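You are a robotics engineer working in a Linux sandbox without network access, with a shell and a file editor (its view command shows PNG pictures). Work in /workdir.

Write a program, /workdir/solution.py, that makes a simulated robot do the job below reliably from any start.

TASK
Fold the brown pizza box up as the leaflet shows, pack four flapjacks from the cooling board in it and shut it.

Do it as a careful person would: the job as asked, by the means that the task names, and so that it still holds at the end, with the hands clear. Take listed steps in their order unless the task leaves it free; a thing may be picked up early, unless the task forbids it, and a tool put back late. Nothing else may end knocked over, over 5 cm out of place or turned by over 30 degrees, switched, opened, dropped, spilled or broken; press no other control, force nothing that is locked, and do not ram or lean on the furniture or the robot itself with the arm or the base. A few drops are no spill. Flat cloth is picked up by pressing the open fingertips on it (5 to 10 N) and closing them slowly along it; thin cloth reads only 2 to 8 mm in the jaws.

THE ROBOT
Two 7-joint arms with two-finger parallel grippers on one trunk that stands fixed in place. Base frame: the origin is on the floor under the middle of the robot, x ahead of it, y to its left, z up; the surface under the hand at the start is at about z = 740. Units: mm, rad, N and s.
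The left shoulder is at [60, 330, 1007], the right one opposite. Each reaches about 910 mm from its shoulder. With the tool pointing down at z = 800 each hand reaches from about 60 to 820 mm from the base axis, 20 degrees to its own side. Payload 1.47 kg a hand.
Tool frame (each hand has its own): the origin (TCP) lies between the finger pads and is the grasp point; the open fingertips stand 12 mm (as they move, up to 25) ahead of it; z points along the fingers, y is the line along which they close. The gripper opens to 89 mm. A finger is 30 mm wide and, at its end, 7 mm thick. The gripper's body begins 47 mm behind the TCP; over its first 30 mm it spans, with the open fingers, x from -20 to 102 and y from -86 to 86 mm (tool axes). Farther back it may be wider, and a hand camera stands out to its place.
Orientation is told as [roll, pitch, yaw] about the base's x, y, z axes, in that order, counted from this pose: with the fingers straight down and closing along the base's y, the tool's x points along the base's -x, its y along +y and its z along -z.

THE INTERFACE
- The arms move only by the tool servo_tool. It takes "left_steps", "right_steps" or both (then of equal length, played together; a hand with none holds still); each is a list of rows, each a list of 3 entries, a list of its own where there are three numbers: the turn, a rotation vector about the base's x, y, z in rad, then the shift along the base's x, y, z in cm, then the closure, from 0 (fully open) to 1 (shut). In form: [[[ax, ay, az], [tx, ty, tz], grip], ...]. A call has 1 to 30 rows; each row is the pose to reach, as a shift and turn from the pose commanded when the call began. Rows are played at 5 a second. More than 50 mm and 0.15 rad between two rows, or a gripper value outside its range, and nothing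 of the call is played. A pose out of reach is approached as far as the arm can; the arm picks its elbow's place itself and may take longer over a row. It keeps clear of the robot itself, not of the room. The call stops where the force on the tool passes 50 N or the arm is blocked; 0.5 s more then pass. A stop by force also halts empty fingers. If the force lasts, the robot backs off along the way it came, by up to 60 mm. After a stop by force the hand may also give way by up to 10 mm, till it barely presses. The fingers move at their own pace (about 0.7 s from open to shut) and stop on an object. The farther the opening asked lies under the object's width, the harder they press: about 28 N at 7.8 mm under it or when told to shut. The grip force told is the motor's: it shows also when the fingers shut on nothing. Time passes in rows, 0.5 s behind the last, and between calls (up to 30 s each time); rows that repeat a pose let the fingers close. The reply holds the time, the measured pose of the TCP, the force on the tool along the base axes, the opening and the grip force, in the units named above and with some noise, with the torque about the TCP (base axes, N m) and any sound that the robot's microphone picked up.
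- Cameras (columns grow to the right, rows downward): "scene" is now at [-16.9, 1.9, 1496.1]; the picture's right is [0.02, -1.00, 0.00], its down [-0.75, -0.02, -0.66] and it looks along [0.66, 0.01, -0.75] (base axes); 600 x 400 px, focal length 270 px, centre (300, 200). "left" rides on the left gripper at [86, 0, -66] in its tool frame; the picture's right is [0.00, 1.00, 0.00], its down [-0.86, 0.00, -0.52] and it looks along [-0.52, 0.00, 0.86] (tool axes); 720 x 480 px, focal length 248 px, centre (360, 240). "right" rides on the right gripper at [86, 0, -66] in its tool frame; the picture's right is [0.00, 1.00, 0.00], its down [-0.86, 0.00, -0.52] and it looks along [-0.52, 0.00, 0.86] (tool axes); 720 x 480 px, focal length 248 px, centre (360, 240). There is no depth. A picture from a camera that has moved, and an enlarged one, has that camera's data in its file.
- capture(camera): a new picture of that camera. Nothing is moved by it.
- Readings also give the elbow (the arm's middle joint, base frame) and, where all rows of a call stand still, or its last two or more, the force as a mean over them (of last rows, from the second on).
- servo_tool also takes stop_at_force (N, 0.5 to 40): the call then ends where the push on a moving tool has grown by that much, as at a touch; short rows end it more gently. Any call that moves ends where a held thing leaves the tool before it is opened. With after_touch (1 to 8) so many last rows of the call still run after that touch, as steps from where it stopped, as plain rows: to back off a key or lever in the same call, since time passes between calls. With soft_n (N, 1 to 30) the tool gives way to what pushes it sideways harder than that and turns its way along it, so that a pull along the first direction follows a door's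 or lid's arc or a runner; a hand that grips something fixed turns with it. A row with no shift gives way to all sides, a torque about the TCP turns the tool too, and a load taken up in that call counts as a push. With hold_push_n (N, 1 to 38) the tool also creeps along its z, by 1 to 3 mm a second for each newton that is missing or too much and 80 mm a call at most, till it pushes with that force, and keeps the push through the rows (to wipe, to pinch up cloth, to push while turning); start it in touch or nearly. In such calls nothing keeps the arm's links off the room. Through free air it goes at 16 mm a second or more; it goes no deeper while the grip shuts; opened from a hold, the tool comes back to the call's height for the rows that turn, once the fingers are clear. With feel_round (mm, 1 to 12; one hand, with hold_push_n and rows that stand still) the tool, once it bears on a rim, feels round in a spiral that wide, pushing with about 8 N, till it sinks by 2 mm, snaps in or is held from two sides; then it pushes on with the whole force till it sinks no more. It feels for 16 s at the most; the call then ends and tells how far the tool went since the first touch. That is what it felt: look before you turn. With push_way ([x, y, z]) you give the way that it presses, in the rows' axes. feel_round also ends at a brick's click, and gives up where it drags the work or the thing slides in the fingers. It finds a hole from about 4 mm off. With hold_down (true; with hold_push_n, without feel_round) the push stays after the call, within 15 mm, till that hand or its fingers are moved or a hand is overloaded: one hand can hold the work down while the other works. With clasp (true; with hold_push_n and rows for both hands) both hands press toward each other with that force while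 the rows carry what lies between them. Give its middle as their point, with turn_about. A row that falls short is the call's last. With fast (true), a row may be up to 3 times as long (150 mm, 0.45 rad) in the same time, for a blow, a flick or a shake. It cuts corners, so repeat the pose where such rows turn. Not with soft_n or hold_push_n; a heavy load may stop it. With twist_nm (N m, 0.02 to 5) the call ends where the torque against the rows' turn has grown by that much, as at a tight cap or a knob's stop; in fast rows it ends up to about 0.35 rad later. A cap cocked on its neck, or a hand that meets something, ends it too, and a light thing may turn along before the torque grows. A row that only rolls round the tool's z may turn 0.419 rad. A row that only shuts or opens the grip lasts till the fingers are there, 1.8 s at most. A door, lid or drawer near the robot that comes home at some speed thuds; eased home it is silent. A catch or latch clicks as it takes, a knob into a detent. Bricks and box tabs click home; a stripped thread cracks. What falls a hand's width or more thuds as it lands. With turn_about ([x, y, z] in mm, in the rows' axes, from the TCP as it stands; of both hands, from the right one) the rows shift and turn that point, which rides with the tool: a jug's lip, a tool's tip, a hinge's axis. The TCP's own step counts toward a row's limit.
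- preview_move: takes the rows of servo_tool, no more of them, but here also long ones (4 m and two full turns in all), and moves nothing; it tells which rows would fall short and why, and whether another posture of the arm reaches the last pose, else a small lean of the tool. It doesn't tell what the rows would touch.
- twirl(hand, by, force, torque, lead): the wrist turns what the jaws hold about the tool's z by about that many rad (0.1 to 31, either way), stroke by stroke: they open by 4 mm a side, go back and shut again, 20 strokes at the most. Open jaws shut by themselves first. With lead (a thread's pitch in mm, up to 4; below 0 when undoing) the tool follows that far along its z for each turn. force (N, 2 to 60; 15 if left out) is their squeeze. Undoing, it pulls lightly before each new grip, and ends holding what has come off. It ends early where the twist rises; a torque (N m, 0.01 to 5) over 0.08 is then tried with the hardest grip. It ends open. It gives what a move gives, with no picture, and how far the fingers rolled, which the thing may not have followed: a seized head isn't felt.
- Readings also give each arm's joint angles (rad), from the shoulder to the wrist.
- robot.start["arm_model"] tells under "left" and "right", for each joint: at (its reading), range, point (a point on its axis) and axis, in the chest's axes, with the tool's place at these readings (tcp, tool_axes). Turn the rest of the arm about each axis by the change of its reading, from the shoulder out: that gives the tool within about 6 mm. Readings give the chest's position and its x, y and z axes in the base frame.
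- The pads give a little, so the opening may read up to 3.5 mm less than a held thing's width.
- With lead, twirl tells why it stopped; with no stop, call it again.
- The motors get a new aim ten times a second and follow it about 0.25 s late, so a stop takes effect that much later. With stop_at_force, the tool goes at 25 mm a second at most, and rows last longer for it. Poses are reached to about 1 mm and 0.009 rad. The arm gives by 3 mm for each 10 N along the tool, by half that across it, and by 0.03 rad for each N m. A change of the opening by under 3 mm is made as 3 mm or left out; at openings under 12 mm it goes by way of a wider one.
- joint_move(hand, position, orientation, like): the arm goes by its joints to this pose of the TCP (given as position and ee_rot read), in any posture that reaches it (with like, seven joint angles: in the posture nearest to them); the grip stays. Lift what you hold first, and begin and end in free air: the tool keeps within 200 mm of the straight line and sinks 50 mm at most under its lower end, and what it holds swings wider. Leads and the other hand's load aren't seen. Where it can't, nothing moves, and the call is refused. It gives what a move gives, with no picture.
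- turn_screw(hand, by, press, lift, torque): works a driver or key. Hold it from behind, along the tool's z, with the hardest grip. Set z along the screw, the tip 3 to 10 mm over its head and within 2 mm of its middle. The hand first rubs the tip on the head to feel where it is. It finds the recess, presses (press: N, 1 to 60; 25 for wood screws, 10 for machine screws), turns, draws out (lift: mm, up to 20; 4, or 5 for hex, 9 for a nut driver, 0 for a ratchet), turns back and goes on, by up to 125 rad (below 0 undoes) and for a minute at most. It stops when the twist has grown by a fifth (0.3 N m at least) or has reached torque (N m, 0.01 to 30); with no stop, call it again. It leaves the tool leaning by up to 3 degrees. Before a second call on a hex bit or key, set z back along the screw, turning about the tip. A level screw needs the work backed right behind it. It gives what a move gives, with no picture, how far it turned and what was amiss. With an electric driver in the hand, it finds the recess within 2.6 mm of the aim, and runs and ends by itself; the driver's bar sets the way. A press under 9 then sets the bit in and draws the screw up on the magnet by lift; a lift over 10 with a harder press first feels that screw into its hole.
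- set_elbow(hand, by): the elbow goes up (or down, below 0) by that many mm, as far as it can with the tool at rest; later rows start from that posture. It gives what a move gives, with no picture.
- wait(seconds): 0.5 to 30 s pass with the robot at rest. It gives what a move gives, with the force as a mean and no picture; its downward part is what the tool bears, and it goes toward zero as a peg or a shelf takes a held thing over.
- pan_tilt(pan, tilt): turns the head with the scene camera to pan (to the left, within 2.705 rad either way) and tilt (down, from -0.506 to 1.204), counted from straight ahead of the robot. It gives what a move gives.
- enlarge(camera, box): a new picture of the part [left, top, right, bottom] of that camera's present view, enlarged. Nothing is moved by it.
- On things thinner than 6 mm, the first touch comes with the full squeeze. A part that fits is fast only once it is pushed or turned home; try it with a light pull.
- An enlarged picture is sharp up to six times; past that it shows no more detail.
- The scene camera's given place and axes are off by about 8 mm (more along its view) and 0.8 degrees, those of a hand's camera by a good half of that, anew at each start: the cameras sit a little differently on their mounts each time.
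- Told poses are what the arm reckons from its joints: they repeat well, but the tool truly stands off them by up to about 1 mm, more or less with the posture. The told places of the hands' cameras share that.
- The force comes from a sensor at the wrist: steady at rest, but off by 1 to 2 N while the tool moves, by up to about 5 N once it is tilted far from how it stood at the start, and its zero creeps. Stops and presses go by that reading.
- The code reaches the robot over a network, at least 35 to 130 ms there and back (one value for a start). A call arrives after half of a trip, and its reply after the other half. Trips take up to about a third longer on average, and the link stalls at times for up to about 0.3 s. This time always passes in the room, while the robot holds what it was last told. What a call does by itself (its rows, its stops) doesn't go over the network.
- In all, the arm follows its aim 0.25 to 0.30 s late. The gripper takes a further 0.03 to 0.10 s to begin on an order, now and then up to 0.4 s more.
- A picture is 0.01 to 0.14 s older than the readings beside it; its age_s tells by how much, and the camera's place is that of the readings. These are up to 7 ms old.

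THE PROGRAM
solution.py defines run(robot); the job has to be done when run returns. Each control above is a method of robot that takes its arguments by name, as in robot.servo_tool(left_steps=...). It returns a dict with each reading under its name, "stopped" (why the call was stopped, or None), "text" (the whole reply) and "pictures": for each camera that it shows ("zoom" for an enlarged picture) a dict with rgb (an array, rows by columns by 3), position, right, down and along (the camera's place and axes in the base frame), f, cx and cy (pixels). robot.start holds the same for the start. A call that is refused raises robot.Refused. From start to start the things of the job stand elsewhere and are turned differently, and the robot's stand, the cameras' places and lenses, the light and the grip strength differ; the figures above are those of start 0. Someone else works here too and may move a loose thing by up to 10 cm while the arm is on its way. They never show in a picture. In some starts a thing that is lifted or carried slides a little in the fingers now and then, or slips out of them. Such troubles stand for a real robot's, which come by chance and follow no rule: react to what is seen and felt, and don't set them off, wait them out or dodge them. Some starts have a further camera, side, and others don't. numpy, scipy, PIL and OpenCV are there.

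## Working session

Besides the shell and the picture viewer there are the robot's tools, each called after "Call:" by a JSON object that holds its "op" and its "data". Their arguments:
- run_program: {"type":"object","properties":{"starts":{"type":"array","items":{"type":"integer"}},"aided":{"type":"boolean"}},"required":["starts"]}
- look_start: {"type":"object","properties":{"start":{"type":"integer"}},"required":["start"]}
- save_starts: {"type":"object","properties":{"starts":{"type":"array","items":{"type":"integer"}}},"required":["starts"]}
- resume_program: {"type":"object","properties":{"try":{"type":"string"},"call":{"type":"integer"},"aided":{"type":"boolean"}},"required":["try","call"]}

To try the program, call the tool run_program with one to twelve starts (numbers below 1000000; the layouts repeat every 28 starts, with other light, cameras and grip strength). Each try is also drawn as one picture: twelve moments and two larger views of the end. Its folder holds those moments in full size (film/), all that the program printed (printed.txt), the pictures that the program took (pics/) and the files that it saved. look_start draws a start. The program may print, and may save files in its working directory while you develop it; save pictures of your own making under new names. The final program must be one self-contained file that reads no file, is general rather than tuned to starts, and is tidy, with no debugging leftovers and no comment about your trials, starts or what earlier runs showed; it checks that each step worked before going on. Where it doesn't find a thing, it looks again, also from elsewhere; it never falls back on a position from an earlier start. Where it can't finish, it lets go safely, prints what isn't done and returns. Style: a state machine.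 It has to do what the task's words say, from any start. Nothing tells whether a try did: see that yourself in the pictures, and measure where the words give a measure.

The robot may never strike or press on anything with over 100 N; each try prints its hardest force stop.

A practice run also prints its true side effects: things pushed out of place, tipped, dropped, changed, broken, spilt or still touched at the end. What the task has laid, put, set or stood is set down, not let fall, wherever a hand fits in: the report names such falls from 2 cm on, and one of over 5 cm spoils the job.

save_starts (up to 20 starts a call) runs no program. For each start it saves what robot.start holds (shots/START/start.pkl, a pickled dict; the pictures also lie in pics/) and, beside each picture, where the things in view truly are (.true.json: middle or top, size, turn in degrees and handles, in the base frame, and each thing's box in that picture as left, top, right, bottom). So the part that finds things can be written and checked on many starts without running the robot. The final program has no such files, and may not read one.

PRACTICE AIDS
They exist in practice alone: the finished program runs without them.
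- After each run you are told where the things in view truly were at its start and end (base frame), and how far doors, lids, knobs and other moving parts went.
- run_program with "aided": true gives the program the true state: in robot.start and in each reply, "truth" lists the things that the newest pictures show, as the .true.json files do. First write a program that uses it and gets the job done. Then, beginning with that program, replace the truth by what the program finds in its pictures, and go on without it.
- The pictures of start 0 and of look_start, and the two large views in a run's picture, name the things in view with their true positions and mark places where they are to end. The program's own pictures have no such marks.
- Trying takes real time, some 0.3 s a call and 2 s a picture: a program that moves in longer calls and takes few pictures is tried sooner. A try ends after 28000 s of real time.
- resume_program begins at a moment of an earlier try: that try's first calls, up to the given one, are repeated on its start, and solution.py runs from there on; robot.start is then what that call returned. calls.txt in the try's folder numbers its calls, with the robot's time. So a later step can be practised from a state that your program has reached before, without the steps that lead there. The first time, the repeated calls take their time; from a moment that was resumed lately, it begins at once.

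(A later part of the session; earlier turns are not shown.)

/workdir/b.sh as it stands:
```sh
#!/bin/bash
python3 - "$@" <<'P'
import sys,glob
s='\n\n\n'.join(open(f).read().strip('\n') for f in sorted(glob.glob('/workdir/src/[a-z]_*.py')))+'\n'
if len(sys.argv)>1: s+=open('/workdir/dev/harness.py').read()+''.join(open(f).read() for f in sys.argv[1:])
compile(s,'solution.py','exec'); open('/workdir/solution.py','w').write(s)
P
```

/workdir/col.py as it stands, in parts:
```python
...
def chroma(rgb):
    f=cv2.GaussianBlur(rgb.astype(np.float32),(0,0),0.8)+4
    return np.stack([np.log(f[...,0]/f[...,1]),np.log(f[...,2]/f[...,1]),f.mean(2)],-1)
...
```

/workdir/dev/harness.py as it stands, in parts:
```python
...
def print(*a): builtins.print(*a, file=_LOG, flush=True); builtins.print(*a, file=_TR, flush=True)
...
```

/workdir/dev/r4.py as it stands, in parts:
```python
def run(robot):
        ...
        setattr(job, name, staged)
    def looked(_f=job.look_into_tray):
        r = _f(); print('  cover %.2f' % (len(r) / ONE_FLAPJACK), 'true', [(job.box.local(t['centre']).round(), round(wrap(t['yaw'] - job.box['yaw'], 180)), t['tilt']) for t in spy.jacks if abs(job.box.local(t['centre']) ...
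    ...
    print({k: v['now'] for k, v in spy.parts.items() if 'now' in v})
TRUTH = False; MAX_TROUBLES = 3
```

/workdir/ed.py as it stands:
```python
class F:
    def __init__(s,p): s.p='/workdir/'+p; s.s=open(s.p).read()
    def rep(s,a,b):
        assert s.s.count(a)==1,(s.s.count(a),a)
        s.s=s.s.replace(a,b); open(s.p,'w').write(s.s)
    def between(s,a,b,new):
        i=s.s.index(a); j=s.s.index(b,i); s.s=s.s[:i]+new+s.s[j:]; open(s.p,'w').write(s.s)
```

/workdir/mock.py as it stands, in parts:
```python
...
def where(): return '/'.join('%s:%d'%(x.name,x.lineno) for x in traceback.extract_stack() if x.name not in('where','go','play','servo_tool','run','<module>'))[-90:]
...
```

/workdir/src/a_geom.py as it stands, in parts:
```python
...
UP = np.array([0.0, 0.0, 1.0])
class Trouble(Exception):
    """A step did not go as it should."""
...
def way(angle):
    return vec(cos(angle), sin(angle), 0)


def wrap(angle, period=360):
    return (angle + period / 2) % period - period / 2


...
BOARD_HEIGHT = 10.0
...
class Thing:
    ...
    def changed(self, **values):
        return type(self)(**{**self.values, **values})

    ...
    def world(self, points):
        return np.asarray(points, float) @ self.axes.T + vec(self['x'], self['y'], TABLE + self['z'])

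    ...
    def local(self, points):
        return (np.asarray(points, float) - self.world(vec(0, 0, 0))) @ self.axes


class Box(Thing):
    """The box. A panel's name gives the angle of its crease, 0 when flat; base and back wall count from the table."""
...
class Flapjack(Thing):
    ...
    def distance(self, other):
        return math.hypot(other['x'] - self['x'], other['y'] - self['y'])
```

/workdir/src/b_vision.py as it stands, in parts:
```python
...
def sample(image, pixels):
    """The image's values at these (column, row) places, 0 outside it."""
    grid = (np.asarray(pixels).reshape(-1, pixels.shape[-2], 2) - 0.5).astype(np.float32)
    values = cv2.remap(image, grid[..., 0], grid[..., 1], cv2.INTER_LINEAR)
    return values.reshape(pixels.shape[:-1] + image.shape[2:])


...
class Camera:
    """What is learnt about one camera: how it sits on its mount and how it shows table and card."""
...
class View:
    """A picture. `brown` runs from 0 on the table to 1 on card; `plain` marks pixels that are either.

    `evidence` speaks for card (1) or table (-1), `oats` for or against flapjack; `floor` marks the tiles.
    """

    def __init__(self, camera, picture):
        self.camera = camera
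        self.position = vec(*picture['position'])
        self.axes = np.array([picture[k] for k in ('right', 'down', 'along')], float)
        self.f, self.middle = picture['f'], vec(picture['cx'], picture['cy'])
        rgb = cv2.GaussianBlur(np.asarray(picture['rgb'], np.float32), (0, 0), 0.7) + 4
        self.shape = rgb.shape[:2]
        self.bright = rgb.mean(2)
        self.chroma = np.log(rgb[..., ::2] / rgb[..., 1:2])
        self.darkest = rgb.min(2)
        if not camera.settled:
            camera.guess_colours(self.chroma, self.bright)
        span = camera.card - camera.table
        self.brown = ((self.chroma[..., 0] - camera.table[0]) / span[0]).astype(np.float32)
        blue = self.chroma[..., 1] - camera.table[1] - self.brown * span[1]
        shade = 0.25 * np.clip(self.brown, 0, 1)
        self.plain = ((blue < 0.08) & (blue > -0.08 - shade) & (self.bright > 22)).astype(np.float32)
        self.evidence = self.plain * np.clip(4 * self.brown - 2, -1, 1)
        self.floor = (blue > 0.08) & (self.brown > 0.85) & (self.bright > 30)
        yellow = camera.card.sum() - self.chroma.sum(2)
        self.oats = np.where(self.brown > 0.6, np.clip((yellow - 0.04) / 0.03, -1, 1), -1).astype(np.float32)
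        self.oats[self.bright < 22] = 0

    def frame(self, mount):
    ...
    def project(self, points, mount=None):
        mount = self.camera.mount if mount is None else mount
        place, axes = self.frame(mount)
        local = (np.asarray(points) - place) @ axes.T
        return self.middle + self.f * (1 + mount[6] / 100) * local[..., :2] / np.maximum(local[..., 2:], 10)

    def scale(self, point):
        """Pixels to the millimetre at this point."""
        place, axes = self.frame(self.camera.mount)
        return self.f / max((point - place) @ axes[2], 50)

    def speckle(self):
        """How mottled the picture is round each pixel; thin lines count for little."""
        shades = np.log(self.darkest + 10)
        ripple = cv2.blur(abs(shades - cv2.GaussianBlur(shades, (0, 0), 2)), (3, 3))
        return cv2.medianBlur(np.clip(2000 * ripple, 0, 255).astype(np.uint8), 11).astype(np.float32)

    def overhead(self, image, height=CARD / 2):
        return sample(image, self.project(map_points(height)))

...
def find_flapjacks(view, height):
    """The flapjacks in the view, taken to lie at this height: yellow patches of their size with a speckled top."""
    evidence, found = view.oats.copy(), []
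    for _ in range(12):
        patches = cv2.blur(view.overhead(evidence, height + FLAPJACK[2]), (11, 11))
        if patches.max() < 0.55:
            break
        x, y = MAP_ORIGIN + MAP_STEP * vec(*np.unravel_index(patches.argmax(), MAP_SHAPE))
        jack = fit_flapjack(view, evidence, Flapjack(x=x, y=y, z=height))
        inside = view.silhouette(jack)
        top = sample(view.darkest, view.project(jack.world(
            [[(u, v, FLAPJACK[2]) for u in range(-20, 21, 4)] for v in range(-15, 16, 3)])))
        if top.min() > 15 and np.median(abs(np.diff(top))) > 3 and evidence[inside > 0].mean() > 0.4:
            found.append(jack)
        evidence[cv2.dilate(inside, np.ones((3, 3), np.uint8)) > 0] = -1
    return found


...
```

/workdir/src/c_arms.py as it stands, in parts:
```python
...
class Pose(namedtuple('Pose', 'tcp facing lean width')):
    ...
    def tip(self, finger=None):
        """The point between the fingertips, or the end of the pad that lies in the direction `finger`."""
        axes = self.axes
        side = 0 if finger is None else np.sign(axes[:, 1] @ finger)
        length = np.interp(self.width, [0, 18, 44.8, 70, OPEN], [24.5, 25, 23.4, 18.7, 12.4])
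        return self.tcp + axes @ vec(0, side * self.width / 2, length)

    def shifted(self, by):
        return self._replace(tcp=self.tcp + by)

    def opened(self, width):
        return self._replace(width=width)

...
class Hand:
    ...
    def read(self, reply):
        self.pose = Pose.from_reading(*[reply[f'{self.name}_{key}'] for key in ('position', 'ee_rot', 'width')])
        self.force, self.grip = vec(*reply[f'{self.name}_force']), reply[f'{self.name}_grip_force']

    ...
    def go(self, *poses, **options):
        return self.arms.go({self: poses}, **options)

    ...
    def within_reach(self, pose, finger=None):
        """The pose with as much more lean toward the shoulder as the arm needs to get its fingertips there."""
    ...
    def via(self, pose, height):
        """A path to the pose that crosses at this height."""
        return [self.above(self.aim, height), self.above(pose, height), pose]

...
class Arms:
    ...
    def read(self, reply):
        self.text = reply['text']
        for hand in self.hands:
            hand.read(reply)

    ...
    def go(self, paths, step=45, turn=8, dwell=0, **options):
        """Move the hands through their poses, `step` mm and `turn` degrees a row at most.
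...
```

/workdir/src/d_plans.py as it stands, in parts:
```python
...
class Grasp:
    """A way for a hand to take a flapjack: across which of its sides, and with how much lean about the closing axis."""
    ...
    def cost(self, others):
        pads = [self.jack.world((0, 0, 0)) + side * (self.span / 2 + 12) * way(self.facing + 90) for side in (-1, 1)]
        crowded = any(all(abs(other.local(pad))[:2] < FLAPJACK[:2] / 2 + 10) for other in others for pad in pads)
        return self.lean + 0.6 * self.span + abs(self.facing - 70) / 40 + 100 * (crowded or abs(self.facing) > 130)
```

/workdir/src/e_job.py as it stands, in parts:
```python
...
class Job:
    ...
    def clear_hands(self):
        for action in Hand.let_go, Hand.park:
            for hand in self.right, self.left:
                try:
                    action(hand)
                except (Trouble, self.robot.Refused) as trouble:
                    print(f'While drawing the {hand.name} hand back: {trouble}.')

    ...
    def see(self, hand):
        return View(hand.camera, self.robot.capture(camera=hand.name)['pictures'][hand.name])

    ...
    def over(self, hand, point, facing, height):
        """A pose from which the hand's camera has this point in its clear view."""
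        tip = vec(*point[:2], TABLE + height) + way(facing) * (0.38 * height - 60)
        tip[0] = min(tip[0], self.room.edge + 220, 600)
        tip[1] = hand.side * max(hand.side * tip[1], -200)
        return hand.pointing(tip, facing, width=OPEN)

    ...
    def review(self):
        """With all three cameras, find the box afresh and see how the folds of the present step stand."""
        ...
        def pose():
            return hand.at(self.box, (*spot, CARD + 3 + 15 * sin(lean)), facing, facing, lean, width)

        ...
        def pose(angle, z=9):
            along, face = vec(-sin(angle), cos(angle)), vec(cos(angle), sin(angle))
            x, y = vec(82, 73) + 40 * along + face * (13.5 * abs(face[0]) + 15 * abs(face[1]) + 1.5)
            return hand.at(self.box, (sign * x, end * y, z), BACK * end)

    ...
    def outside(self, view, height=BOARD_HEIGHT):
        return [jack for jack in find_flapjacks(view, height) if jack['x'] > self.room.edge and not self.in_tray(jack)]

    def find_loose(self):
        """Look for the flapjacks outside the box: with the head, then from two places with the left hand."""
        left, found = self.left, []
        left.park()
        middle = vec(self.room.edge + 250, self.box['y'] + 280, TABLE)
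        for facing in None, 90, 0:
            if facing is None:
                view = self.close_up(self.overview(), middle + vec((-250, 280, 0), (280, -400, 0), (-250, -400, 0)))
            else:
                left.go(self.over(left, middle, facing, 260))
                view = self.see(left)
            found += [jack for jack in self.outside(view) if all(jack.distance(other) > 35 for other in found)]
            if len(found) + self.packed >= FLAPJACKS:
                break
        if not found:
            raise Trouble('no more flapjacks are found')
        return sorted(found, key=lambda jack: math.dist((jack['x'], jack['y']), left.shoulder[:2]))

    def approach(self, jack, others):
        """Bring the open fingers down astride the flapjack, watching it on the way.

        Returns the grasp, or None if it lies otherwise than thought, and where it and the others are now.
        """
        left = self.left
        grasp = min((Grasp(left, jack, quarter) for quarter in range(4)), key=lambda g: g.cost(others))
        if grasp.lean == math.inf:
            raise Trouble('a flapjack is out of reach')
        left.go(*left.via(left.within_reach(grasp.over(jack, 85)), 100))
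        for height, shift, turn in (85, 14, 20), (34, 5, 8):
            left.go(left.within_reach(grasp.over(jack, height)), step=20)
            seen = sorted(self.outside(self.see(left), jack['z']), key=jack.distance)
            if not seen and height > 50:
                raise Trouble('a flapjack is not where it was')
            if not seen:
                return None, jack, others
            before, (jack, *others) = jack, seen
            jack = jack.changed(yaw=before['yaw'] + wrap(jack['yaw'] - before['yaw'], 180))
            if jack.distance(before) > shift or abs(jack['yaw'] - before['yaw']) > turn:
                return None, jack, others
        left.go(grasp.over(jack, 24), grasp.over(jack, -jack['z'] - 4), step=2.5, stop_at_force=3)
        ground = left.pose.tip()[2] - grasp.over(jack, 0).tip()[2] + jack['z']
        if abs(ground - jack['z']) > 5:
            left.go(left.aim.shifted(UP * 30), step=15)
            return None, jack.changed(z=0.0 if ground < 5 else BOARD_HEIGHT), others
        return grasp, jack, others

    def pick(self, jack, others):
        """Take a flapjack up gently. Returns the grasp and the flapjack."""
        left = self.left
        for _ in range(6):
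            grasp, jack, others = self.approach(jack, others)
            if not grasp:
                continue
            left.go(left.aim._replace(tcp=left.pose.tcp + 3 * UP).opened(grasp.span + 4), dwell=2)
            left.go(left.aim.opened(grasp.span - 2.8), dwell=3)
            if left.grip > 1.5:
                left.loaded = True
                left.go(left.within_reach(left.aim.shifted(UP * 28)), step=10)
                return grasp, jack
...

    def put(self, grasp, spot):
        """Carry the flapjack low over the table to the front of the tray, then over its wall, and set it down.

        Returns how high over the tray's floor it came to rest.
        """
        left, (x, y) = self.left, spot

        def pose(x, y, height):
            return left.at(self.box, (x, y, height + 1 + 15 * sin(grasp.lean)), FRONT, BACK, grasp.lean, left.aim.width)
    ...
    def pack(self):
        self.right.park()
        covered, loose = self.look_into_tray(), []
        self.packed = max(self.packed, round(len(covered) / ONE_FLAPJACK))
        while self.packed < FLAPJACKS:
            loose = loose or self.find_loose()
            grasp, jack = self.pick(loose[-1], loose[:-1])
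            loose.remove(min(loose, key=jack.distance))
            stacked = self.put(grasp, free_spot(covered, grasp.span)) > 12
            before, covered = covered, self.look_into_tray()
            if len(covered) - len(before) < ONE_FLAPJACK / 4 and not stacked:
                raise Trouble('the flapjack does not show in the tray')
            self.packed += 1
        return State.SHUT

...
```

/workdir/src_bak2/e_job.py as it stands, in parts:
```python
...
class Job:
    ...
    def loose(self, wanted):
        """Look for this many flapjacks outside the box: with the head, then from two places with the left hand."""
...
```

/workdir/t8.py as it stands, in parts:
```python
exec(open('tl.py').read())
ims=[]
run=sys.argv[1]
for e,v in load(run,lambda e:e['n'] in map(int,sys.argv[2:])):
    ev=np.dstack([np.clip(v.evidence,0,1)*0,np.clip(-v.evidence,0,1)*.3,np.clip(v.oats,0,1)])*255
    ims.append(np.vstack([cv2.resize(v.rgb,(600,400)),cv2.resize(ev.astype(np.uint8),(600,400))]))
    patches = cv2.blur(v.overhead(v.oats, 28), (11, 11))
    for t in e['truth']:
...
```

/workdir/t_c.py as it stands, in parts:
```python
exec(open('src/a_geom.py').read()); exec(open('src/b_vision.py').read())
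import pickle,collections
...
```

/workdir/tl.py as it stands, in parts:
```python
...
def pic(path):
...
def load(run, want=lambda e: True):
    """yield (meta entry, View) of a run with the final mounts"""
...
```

```bash
cd /workdir && time python3 t11.py 068_start0 068_start17 068_start19 068_start2 068_start8 068_start3 060_start{12,22,24,26,5,7}; ls runs/*/meta.json | wc -l; for r in runs/066* runs/067* runs/065*; do python3 -c "
import json,sys;m=json.load(open('$r/meta.json'));print('$r',sum(e['state']=='pack' for e in m))"; done
```

```text
scene 0 20 / 25 err [1.1 2.6 2.7] yaw [1.2 3.6 6. ]
hand 0 16 / 22 err [ 2.7  4.9 11.4] yaw [ 6.  45.8 84.5]
hand 0.55 19 / 27 err [2.  4.7 6. ] yaw [ 2.   7.1 87. ]
hand 0.8 14 / 16 err [1.1 1.5 2. ] yaw [0.5 1.9 2. ]
hand 1.1 43 / 44 err [1.5 4.  5. ] yaw [0.5 2.9 6. ]
hand 1.8 22 / 22 err [2.1 4.2 5.6] yaw [ 1.  2. 89.]
missed {('068_start19', 284): 1, ('068_start19', 286): 1, ('068_start8', 276): 1}
false [('068_start19', 8, 794, 171), ('068_start19', 8, 726, 160), ('068_start19', 10, 646, 172), ('068_start19', 21, 640, 180)]
34
runs/066_start0 10
runs/066_start19 0
runs/066_start2 0
runs/066_start3 0
runs/066_start8 9
runs/067_start0 0
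runs/065_start0 0
runs/065_start19 0
runs/065_start2 0
runs/065_start3 0
runs/065_start8 0
real	0m17.917s
user	0m26.151s
sys	0m0.370s
```

```bash
cd /workdir && ls shots | tr '\n' ' '; ls shots/0 shots/0/pics; python3 t8.py 068_start19 284 286 | tail -12
```

```text
0 1 10 11 12 13 14 15 16 17 18 19 2 20 21 22 23 24 25 26 27 3 4 5 6 7 8 9 shots/0:
pics
start.pkl

shots/0/pics:
000_left.json
000_left.png
000_left.true.json
000_right.json
000_right.png
000_right.true.json
000_scene.json
000_scene.png
000_scene.true.json
284 [723.0, 179.0, 759.0] patch 0.99 min 126 diff 11.3 mean 0.78
284 [648.0, 208.0, 759.0] patch 1.00 min 118 diff 14.0 mean 0.88
284 [801.0, 197.0, 759.0] patch 0.98 min 106 diff 16.6 mean 0.85
284 [569.0, 190.0, 759.0] patch -0.47 min 168 diff 1.5 mean -0.14
286 [723.0, 179.0, 759.0] patch 0.95 min 116 diff 12.7 mean 0.77
286 [648.0, 208.0, 759.0] patch -1.00 min 194 diff 2.3 mean -0.42
286 [801.0, 197.0, 759.0] patch 1.00 min 93 diff 16.7 mean 0.76
286 [569.0, 190.0, 759.0] patch 0.00 min 0 diff 0.0 mean -1.00
```

View /tmp/m.png

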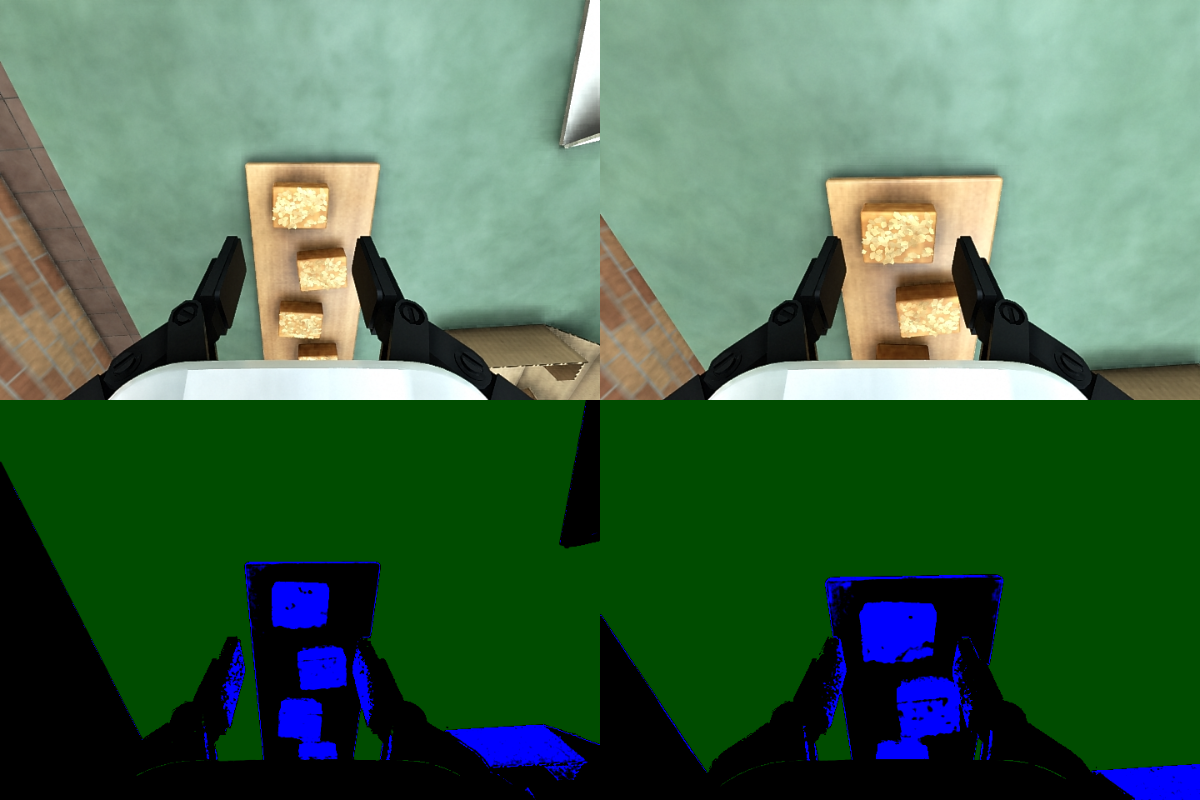

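```bash
cd /workdir && cat > t12.py <<'P'
# flapjack cue variants on runs + shots
exec(open('tl.py').read())
from multiprocessing import Pool
def views(src):
    if src.isdigit():
        for cam in ('left','right'):
            f=f'shots/{src}/pics/000_{cam}.png'; tr=json.load(open(f[:-4]+'.true.json'))
            tr=tr if isinstance(tr,list) else tr.get('things',tr)
            if not any(t['name']=='flapjack' for t in tr): continue
            try: v=View(Camera(1,1),pic(f))
            except Trouble: continue
            yield src,cam,cam,v,tr,None
    else:
        for e,v in load(src,lambda e:e['kind']!='scene' and (e['state'] in('survey','pack') ) and not 'put' in e['where'] and 'look_into_tray' not in e['where']):
            yield src,e['n'],e['cam'],v,e['truth'],Box(**e['box']) if e['state']=='pack' else None
def mottle(v,k=11):
    g=np.clip(70*np.log(v.darkest+10)-150,0,255).astype(np.uint8)
    return cv2.blur(cv2.absdiff(g,cv2.medianBlur(g,k)).astype(np.float32),(5,5))
def cue(v,var):
    yellow=v.camera.card.sum()-v.chroma.sum(2)
    if var==0: return v.oats
    m=mottle(v)
    x={1:(yellow-.03)/.03+(m-3)/2, 2:(yellow-.035)/.03+np.clip((m-2.5)/2,-.5,1), 3:(yellow-.03)/.03+np.clip((m-2.5)/1.5,-1,1.5),4:(yellow-.025)/.03}[var]
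    o=np.where(v.brown>.6,np.clip(x,-1,1),-1).astype(np.float32); o[v.bright<22]=0
    return o
VARS=eval(os.environ.get('V','[0,1,2,3,4]'))
def one(src):
    out=[]
    for run,n,cam,v,tr,box in views(src):
        T=[Flapjack(x=t['centre'][0],y=t['centre'][1],z=10,yaw=t['yaw']) for t in tr if t['name']=='flapjack' and t['centre'][2]>755]
        cues={var:cue(v,var) for var in VARS}
        for var in VARS:
            v.oats=cues[var]
            found=[j for j in find_flapjacks(v,10) if j['x']>330 and not (box and all(abs(box.local(j.world((0,0,0)))[:2])<75))]
            for j in T:
                px=v.project(j.world([[(u,w,18) for u in range(-26,27,2)] for w in range(-21,22,2)]))
                if sample(v.darkest,px).min()<15 or (cam!='scene' and px[...,1].max()>425): continue
                d=min(found,key=j.distance) if found else None
                ok=d is not None and d.distance(j)<15
                out.append((run,n,var,cam,v.scale(j.world((0,0,18))),ok,d.distance(j) if ok else 0,abs(wrap(d['yaw']-j['yaw'],180)) if ok else 0))
            for d in found:
                if all(d.distance(j)>15 for j in T): out.append((run,n,var,cam,-1,False,d['x'],d['y']))
    return out
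RR=sum(Pool(2).map(one,sys.argv[1:]),[])
for var in VARS:
  R=[r for r in RR if r[2]==var]; print('--',var)
  for cam,lo,hi in(('scene',0,9),('hand',0,.55),('hand',.55,.8),('hand',.8,1.8),('hand',1.8,9)):
    S=[r for r in R if (r[3]=='scene')==(cam=='scene') and lo<=r[4]<hi]; K=[r for r in S if r[5]]
    if K: print(cam,lo,len(K),'/',len(S),'err',np.percentile([r[6] for r in K],[50,90,100]),'yaw',np.percentile([r[7] for r in K],[50,90,100]))
  print('false',dict(Counter((r[0],r[1]) for r in R if r[4]<0)))
  if len(VARS)==1: print('missed',dict(Counter((r[0],r[1]) for r in R if (r[4]>.55 or r[3]=='scene') and r[4]>0 and not r[5])))
P
time python3 t12.py 068_start{0,17,19,2,8,3} 066_start{0,8} 060_start{12,22,24,26,5,7} $(seq 0 27)
```

```text
-- 0
scene 0 35 / 40 err [1.1 2.2 2.7] yaw [1.  3.8 6. ]
hand 0 39 / 58 err [ 5.  10.9 13.8] yaw [ 3.   7.6 79. ]
hand 0.55 101 / 121 err [ 5.  10.3 14.1] yaw [ 1.5  5.  87. ]
hand 0.8 82 / 83 err [1.5 4.5 7.2] yaw [ 0.5  3.  21. ]
hand 1.8 22 / 22 err [2.1 4.2 5.6] yaw [ 1.  2. 89.]
false {('068_start19', 8): 2, ('068_start19', 10): 1, ('068_start19', 21): 1, ('1', 'left'): 2, ('4', 'right'): 3, ('5', 'right'): 1, ('7', 'right'): 1, ('9', 'left'): 3, ('13', 'left'): 1, ('13', 'right'): 1, ('16', 'left'): 1, ('16', 'right'): 3, ('17', 'left'): 1, ('17', 'right'): 1, ('18', 'right'): 5, ('19', 'right'): 3, ('20', 'left'): 5, ('21', 'left'): 1, ('24', 'left'): 1, ('24', 'right'): 2}
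-- 1
scene 0 40 / 40 err [1.1 3.6 6.4] yaw [2.5 6.  7.5]
hand 0 41 / 58 err [ 6.  11.4 14.5] yaw [ 3.  25.5 88. ]
hand 0.55 108 / 121 err [ 5.  10.  13.9] yaw [ 1.5  7.1 89.5]
hand 0.8 83 / 83 err [1.8 4.1 8.1] yaw [ 1.   2.8 11. ]
hand 1.8 22 / 22 err [2.1 3.5 5.1] yaw [ 0.8  1.5 88. ]
false {('068_start17', 8): 2, ('068_start19', 8): 2, ('068_start2', 8): 1, ('068_start2', 21): 1, ('068_start8', 8): 1, ('068_start8', 276): 1, ('068_start8', 279): 1, ('068_start8', 363): 1, ('068_start8', 387): 1, ('066_start0', 461): 1, ('066_start8', 8): 1, ('066_start8', 284): 1, ('066_start8', 322): 1, ('0', 'right'): 1, ('1', 'left'): 1, ('1', 'right'): 3, ('4', 'right'): 4, ('5', 'right'): 2, ('6', 'right'): 1, ('9', 'left'): 2, ('9', 'right'): 1, ('11', 'right'): 1, ('12', 'left'): 1, ('12', 'right'): 1, ('13', 'left'): 1, ('13', 'right'): 2, ('16', 'left'): 4, ('16', 'right'): 4, ('17', 'left'): 2, ('18', 'left'): 1, ('18', 'right'): 5, ('19', 'right'): 4, ('20', 'left'): 5, ('20', 'right'): 1, ('21', 'left'): 5, ('21', 'right'): 2, ('22', 'right'): 1, ('24', 'left'): 2, ('24', 'right'): 3}
-- 2
scene 0 40 / 40 err [1.7 3.  3.6] yaw [1.5 4.6 5. ]
hand 0 40 / 58 err [ 5.  10.7 14. ] yaw [ 2.   8.1 79. ]
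hand 0.55 108 / 121 err [ 4.1 10.1 13.3] yaw [ 1.   5.  77.5]
hand 0.8 83 / 83 err [1.5 4.5 8.6] yaw [0.5 2.9 6. ]
hand 1.8 22 / 22 err [2.1 4.2 5.1] yaw [ 1.   1.5 89. ]
false {('068_start17', 8): 1, ('068_start19', 8): 2, ('068_start19', 21): 1, ('068_start2', 21): 1, ('066_start8', 284): 1, ('1', 'left'): 3, ('1', 'right'): 1, ('4', 'right'): 3, ('9', 'left'): 2, ('13', 'left'): 1, ('13', 'right'): 1, ('16', 'left'): 3, ('16', 'right'): 4, ('17', 'left'): 2, ('18', 'right'): 5, ('19', 'right'): 3, ('20', 'left'): 5, ('21', 'left'): 2, ('24', 'left'): 3, ('24', 'right'): 3}
-- 3
scene 0 40 / 40 err [1.8 3.2 8.5] yaw [ 2.2  5.2 13. ]
hand 0 40 / 58 err [ 6.1 11.1 14. ] yaw [ 2.8 32.4 79. ]
hand 0.55 108 / 121 err [ 4.2  9.6 14. ] yaw [ 2.  7. 84.]
hand 0.8 83 / 83 err [1.8 4.2 8.6] yaw [ 1.  3. 74.]
hand 1.8 22 / 22 err [2.1 3.8 5.1] yaw [ 0.5  1.5 89. ]
false {('068_start17', 8): 2, ('068_start17', 475): 1, ('068_start19', 8): 2, ('068_start2', 8): 1, ('068_start2', 21): 1, ('068_start8', 363): 1, ('068_start8', 387): 1, ('068_start8', 407): 1, ('066_start8', 8): 1, ('066_start8', 284): 1, ('1', 'left'): 2, ('1', 'right'): 1, ('2', 'right'): 1, ('4', 'right'): 3, ('7', 'right'): 1, ('9', 'left'): 2, ('13', 'left'): 2, ('13', 'right'): 1, ('16', 'left'): 5, ('16', 'right'): 4, ('17', 'left'): 2, ('17', 'right'): 1, ('18', 'left'): 1, ('18', 'right'): 5, ('19', 'right'): 2, ('20', 'left'): 5, ('21', 'left'): 4, ('24', 'left'): 2, ('24', 'right'): 2}
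-- 4
scene 0 40 / 40 err [1.3 2.3 5.9] yaw [ 1.8  4.5 11.5]
hand 0 37 / 58 err [ 5.1 11.2 13. ] yaw [ 2.5  8.8 61.5]
hand 0.55 99 / 121 err [ 4.6 10.1 13.5] yaw [ 1.5  5.2 73. ]
hand 0.8 79 / 83 err [ 1.6  4.5 12. ] yaw [ 0.5  2.6 84. ]
hand 1.8 22 / 22 err [2.2 4.3 5.1] yaw [ 1.  2. 88.]
false {('068_start17', 8): 1, ('068_start17', 12): 1, ('068_start19', 8): 2, ('068_start19', 10): 1, ('068_start19', 12): 3, ('068_start19', 21): 2, ('068_start19', 23): 1, ('068_start19', 324): 1, ('068_start2', 21): 1, ('068_start8', 10): 1, ('068_start8', 276): 1, ('068_start8', 299): 1, ('068_start8', 319): 1, ('068_start8', 385): 1, ('068_start8', 387): 1, ('066_start8', 10): 1, ('1', 'left'): 2, ('4', 'right'): 3, ('9', 'left'): 3, ('13', 'left'): 3, ('13', 'right'): 1, ('14', 'right'): 1, ('16', 'left'): 2, ('16', 'right'): 4, ('17', 'left'): 2, ('18', 'left'): 1, ('18', 'right'): 2, ('19', 'right'): 2, ('20', 'left'): 5, ('21', 'left'): 6, ('23', 'right'): 1, ('24', 'left'): 1, ('24', 'right'): 3}
real	2m11.352s
user	4m7.395s
sys	0m3.128s
```

```bash
cd /workdir && python3 - <<'P'
s=open('t12.py').read()
s=s.replace("4:(yellow-.025)/.03}[var]","4:(yellow-.025)/.03, 5:(yellow-.035)/.03+np.clip((v.speckle()-35)/30,-.5,1), 6:(yellow-.035)/.03+np.clip((v.speckle()-25)/30,-.5,1)}[var]")
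open('t12.py','w').write(s)
P
V='[2,5,6]' python3 t12.py 068_start{0,17,19,2,8,3} 066_start{0,8} 060_start{12,22,24,26,5,7}
```

```text
-- 2
scene 0 40 / 40 err [1.7 3.  3.6] yaw [1.5 4.6 5. ]
hand 0 4 / 4 err [3.7 5.6 6.2] yaw [ 7.8 40.8 52. ]
hand 0.55 16 / 16 err [2.2 2.4 2.8] yaw [1.2 4.2 7.5]
hand 0.8 70 / 70 err [1.5 3.2 5.4] yaw [0.5 2.  6. ]
hand 1.8 22 / 22 err [2.1 4.2 5.1] yaw [ 1.   1.5 89. ]
false {('068_start17', 8): 1, ('068_start19', 8): 2, ('068_start19', 21): 1, ('068_start2', 21): 1, ('066_start8', 284): 1}
-- 5
scene 0 40 / 40 err [1.8 3.7 6. ] yaw [ 2.   5.7 88.5]
hand 0 3 / 4 err [6.  7.5 7.8] yaw [62.  77.2 81. ]
hand 0.55 14 / 16 err [1.5 2.9 3. ] yaw [2.  4.4 7.5]
hand 0.8 68 / 70 err [1.7 3.7 6.1] yaw [1. 3. 7.]
hand 1.8 22 / 22 err [2.1 4.2 5.1] yaw [ 0.5  2.  88. ]
false {('068_start17', 8): 2, ('068_start17', 21): 1, ('068_start19', 8): 3, ('068_start19', 10): 3, ('068_start19', 21): 1, ('068_start19', 284): 1, ('068_start2', 8): 1, ('068_start2', 21): 1, ('068_start8', 8): 2, ('068_start8', 10): 1, ('068_start8', 272): 1, ('068_start8', 276): 1, ('068_start8', 365): 1, ('068_start8', 387): 1, ('066_start8', 8): 1, ('066_start8', 10): 2}
-- 6
scene 0 40 / 40 err [2.  4.1 9.1] yaw [ 2.   5.5 23. ]
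hand 0 3 / 4 err [5.4 7.3 7.8] yaw [45.5 73.9 81. ]
hand 0.55 14 / 16 err [2.1 3.  7.1] yaw [2.  5.4 7.5]
hand 0.8 68 / 70 err [1.6 3.6 4.7] yaw [1.  2.5 8. ]
hand 1.8 22 / 22 err [2.2 4.2 5.1] yaw [ 1.   1.5 88. ]
false {('068_start17', 8): 2, ('068_start17', 12): 1, ('068_start19', 8): 2, ('068_start19', 10): 3, ('068_start19', 12): 1, ('068_start19', 21): 2, ('068_start19', 23): 1, ('068_start19', 284): 1, ('068_start2', 8): 1, ('068_start2', 21): 1, ('068_start8', 8): 2, ('068_start8', 10): 1, ('068_start8', 274): 1, ('068_start8', 276): 1, ('068_start8', 279): 1, ('068_start8', 319): 1, ('068_start8', 343): 1, ('068_start8', 363): 1, ('068_start8', 365): 1, ('068_start8', 387): 1, ('066_start8', 10): 1, ('066_start8', 284): 1}
```

```bash
cd /workdir && cat > /tmp/e3.py <<'P'
exec(open('/workdir/ed.py').read())
f=F('src/b_vision.py')
f.rep("""        yellow = camera.card.sum() - self.chroma.sum(2)
        self.oats = np.where(self.brown > 0.6, np.clip((yellow - 0.04) / 0.03, -1, 1), -1).astype(np.float32)
        self.oats[self.bright < 22] = 0
""","")
f.rep("`evidence` speaks for card (1) or table (-1), `oats` for or against flapjack; `floor` marks the tiles.","`evidence` speaks for card (1) or table (-1); `floor` marks the tiles.")
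f.rep("    def overhead(self, image",'''    def oats(self):
        """How much each pixel speaks for (1) or against (-1) a flapjack, which is yellower than card and mottled."""
        shades = np.clip(70 * np.log(self.darkest + 10) - 150, 0, 255).astype(np.uint8)
        mottle = cv2.blur(cv2.absdiff(shades, cv2.medianBlur(shades, 11)).astype(np.float32), (5, 5))
        yellow = self.camera.card.sum() - self.chroma.sum(2)
        votes = np.clip((yellow - 0.035) / 0.03 + np.clip((mottle - 2.5) / 2, -0.5, 1), -1, 1)
        return (np.where(self.brown > 0.6, votes, -1) * (self.bright > 22)).astype(np.float32)

    def overhead(self, image''')
f.rep("evidence, found = view.oats.copy(), []","evidence, found = view.oats(), []")
f=F('src/e_job.py')
f.rep("for facing in None, 90, 0:","for facing in None, 90, -90:")
f.between("    def approach(self","    def put(self",'''    def approach(self, jack, others):
        """Bring the open fingers down astride the flapjack, watching it on the way.

        Returns the grasp, or None if it lies otherwise than thought, and the flapjacks then seen, nearest first.
        """
        left = self.left
        grasp = min((Grasp(left, jack, quarter) for quarter in range(4)), key=lambda g: g.cost(others))
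        if grasp.lean == math.inf:
            return None, []
        left.go(*left.via(left.within_reach(grasp.over(jack, 85)), 100))
        for height, period, shift, turn in (85, 180, 14, 20), (34, 90, 5, 8):
            left.go(left.within_reach(grasp.over(jack, height)), step=20)
            seen = sorted(self.outside(self.see(left), jack['z']), key=jack.distance)
            if not seen:
                return None, [jack, *others] if height < 50 else []
            before, (jack, *others) = jack, seen
            jack = jack.changed(yaw=before['yaw'] + wrap(jack['yaw'] - before['yaw'], period))
            if jack.distance(before) > shift or abs(jack['yaw'] - before['yaw']) > turn:
                return None, seen
        left.go(grasp.over(jack, 24), grasp.over(jack, -jack['z'] - 4), step=2.5, stop_at_force=3)
        ground = left.pose.tip()[2] - grasp.over(jack, 0).tip()[2] + jack['z']
        if abs(ground - jack['z']) > 5:
            left.go(left.aim.shifted(UP * 30), step=15)
            return None, [jack.changed(z=0.0 if ground < 5 else BOARD_HEIGHT), *others]
        return grasp, [jack, *others]

    def pick(self, loose):
        """Take one of the loose flapjacks up gently, the last if it is there, strike it off and return the grasp."""
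        left, seen = self.left, []
        for _ in range(10):
            if not seen:
                loose[:] = loose or self.find_loose()
                seen = [loose.pop(), *loose]
            grasp, seen = self.approach(seen[0], seen[1:])
            if not grasp:
                continue
            left.go(left.aim._replace(tcp=left.pose.tcp + 3 * UP).opened(grasp.span + 4), dwell=2)
            left.go(left.aim.opened(grasp.span - 2.8), dwell=3)
            if left.grip > 1.5:
                left.loaded = True
                left.go(left.within_reach(left.aim.shifted(UP * 28)), step=10)
                loose[:] = [jack for jack in loose if jack.distance(seen[0]) > 30]
                return grasp
            left.go(left.aim.opened(grasp.span + 16), dwell=2)
        raise Trouble('the fingers do not get hold of a flapjack')

''')
f.rep("""            loose = loose or self.find_loose()
            grasp, jack = self.pick(loose[-1], loose[:-1])
            loose.remove(min(loose, key=jack.distance))
""","""            grasp = self.pick(loose)
""")
P
python3 /tmp/e3.py; cat t7.py | head -20; python3 mock.py 0 2>&1 | tail -5
```

```text
exec(open('tl.py').read())
ims=[]
for a in sys.argv[1:]:
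    run,n=a.split('/')
    for e,v in load(run,lambda e:('look_into_tray' in e['where'] or 'packed' in e['where']) if n=='all' else e['n']==int(n)):
        b=fit([v],Box(**e['box']))[0]
        c=covered_floor(v,b); im=v.rgb.copy()
        for p in v.project(b.world(np.c_[c,np.full(len(c),21)])): im[int(p[1]),int(p[0])]=(0,0,255)
        print(run,e['n'],'%.2f'%(4*len(c)/52/42),free_spot(c,42),[b.local(t['centre']).round() for t in e['truth'] if t['name']=='flapjack' and abs(b.local(t['centre'])).max()<80]); ims.append(im[90:340,200:520])
ims+=[ims[0]*0]*(-len(ims)%5)
Image.fromarray(np.vstack([np.hstack(ims[k:k+5]) for k in range(0,len(ims),5)])).save('/tmp/m.png')
  File "<string>", line 931, in run
  File "<string>", line 1181, in fold_sides
  File "<string>", line 1015, in check
  File "<string>", line 421, in fit_folds
AttributeError: 'NoneType' object has no attribute 'evidence'
```

```bash
cd /workdir && cat mock.py
```

```text
import subprocess,sys,pickle,json,traceback
subprocess.run(['./b.sh']); exec(open('solution.py').read())
np.set_printoptions(precision=1, suppress=True, linewidth=200)
class Mock:
    class Refused(Exception): pass
    def __init__(s,start):
        s.start=start; s.t=0; s.P={h:[vec(*start[h+'_position']),FINGERS_DOWN.copy(),88.8] for h in ('left','right')}; s.F={'left':0,'right':0}; s.gap=(1e9,)
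    def reply(s,stopped=None):
        r=dict(stopped=stopped,text='click click')
        for h,(p,R,w) in s.P.items():
            r.update({h+'_position':p,h+'_ee_rot':Rotation.from_matrix(R@FINGERS_DOWN).as_euler('xyz'),h+'_width':max(w,9) if h=='left' and any(x.name in('pinch_front','roll_front') for x in traceback.extract_stack()) else w,h+'_force':[0,0,s.F[h]],h+'_grip_force':5})
        return r
    def servo_tool(s,**k):
        tr={}
        for h in s.P:
            rows=k.get(h+'_steps')
            if not rows: continue
            assert len(rows)<=30; p,R,w=s.P[h]; a=np.zeros(3);b=np.eye(3); tr[h]=[]
            for rv,t,g in rows:
                assert np.linalg.norm(vec(*t)*10-a)<50 and np.linalg.norm(to_rotvec(from_rotvec(rv)@b.T))<0.15,(rv,t)
                a,b=vec(*t)*10,from_rotvec(rv); tr[h].append((p+a,b@R,88.8*(1-g)))
                q=Pose.from_reading(p+a,Rotation.from_matrix(b@R@FINGERS_DOWN).as_euler('xyz'),88.8*(1-g)); o=getattr(job.arms,h).overstretch(q)
                if o>3 or abs(q.facing)>131 or q.tip()[2]<733: print('  pose',h,'over %.0f facing %.0f z %.0f'%(o,q.facing,q.tip()[2]),where())
            s.P[h]=list(tr[h][-1]); s.F[h]=k.get('hold_push_n',0); n=len(rows)
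        def pts(p,R,w): return np.array([(0,y*w/2,20) for y in(-1,1)]+[(x,y*(48+38*w/88.8),-60) for x in(-15,15) for y in(-1,0,1)]+[(x,y,z) for x in(-45,45) for y in(-40,40) for z in(-110,-160,-210,-260)]+[(102,y,-70) for y in(-40,40)])@R.T+p
        for i in range(n):
            A,B=[pts(*(tr[h][i] if h in tr else s.P[h])) for h in s.P]; d=np.linalg.norm(A[:,None]-B,axis=2).min()
            if d<45: print('  close %.0f'%d,where()); break
        s.t+=n*0.2+0.7
        if 'stop_at_force' in k and 'approach' in where(): s.P['left'][0]=s.P['left'][0]+UP*14
        return s.reply('changed by' if 'stop_at_force' in k else None)
    def wait(s,seconds): s.t+=seconds; return s.reply()
    def pan_tilt(s,**k): return s.reply()
    def joint_move(s,hand,position,orientation,like): s.P[hand][:2]=vec(*position),Rotation.from_euler('xyz',orientation).as_matrix()@FINGERS_DOWN; return s.reply()
def where(): return '/'.join('%s:%d'%(x.name,x.lineno) for x in traceback.extract_stack() if x.name not in('where','go','play','servo_tool','run','<module>'))[-90:]
for st in map(int,sys.argv[1:]):
    d=pickle.load(open(f'shots/{st}/start.pkl','rb')); T=json.load(open(f'shots/{st}/pics/000_scene.true.json'))['things']
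    m=Mock(d); job=Job(m); t=[x for x in T if x['name']=='brown pizza box'][0]
    J=[Flapjack(x=x['centre'][0],y=x['centre'][1],yaw=x['yaw'],z=10) for x in T if x['name']=='flapjack']; IN=[]
    def survey():
        job.arms.take_posture(); job.box=Box(x=t['centre'][0],y=t['centre'][1],yaw=t['yaw']); job.room=Room(View(job.head,d['pictures']['scene']),job.box); job.pending=State.SIDES; return State.ALIGN
    job.survey=survey; job.see=lambda h:None; job.locate=lambda *h,**k:[None for _ in h]; job.measure=lambda *a:None
    job.overview=lambda:None; fit=lambda v,b,*a,**k:(b,[]); job.close_up=lambda *a:None
    find_flapjacks=lambda v,z:list(J); agree=lambda o:True
    covered_floor=lambda v,b:np.array([(p[0]+u,p[1]+w) for p,s in IN for u in range(-int(s/2)+1,int(s/2),2) for w in range(-int(47-s/2)+1,int(47-s/2),2)]).reshape(-1,2)
    def put(g,spot,_f=job.put):
        r=_f(g,spot); J.remove(min(J,key=g.jack.distance)); IN.append((spot,g.span)); print('  put',spot,g.span,g.lean,round(g.facing)); return r
    job.put=put
    def rec(): raise SystemExit
    job.recover=rec
    try: job.run()
    except SystemExit: pass
    print(st,'t=%.0f'%m.t,job.box['x'],job.box['y'])
```

```bash
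cd /workdir && sed -i 's/job.measure=lambda \*a:None/fit_folds=lambda v,b,*a,**k:b; job.review=lambda:None/' mock.py && python3 mock.py 0 3 19 2>&1 | grep -v "close\|z 7" | tail -24
cat > dev/force.py <<'P'
FORCE = True
P
python3 - <<'P'
exec(open('/workdir/ed.py').read())
f=F('dev/r4.py')
f.rep("    def looked(","""    if FORCE:
        def checked(*a, _f=job.check):
            _f(*a); job.troubles = -1; job.clear_hands(); job.state = 'recover'; print('  forced review'); job.review()
        job.check = checked
    def looked(""")
f.rep("TRUTH = False;","FORCE = False;")
P
./b.sh dev/r4.py
```

```text
  put [-30  32] 42.0 0 88
  put [30 32] 42.0 0 95
  put [-30 -28] 42.0 0 85
  put [ 30 -28] 42.0 0 92
The box is folded, packed and shut.
0 t=597 526.5 -60.0
  put [-36  32] 52.0 29 1
  put [34 32] 52.0 12 8
  put [-30 -28] 42.0 0 88
  put [ 30 -28] 42.0 0 95
The box is folded, packed and shut.
3 t=579 508.5 40.0
  put [-36  32] 52.0 10 -6
  put [30 32] 42.0 0 92
  put [-30 -28] 42.0 0 82
  put [ 30 -28] 42.0 0 88
The box is folded, packed and shut.
19 t=577 510.5 -60.0
```

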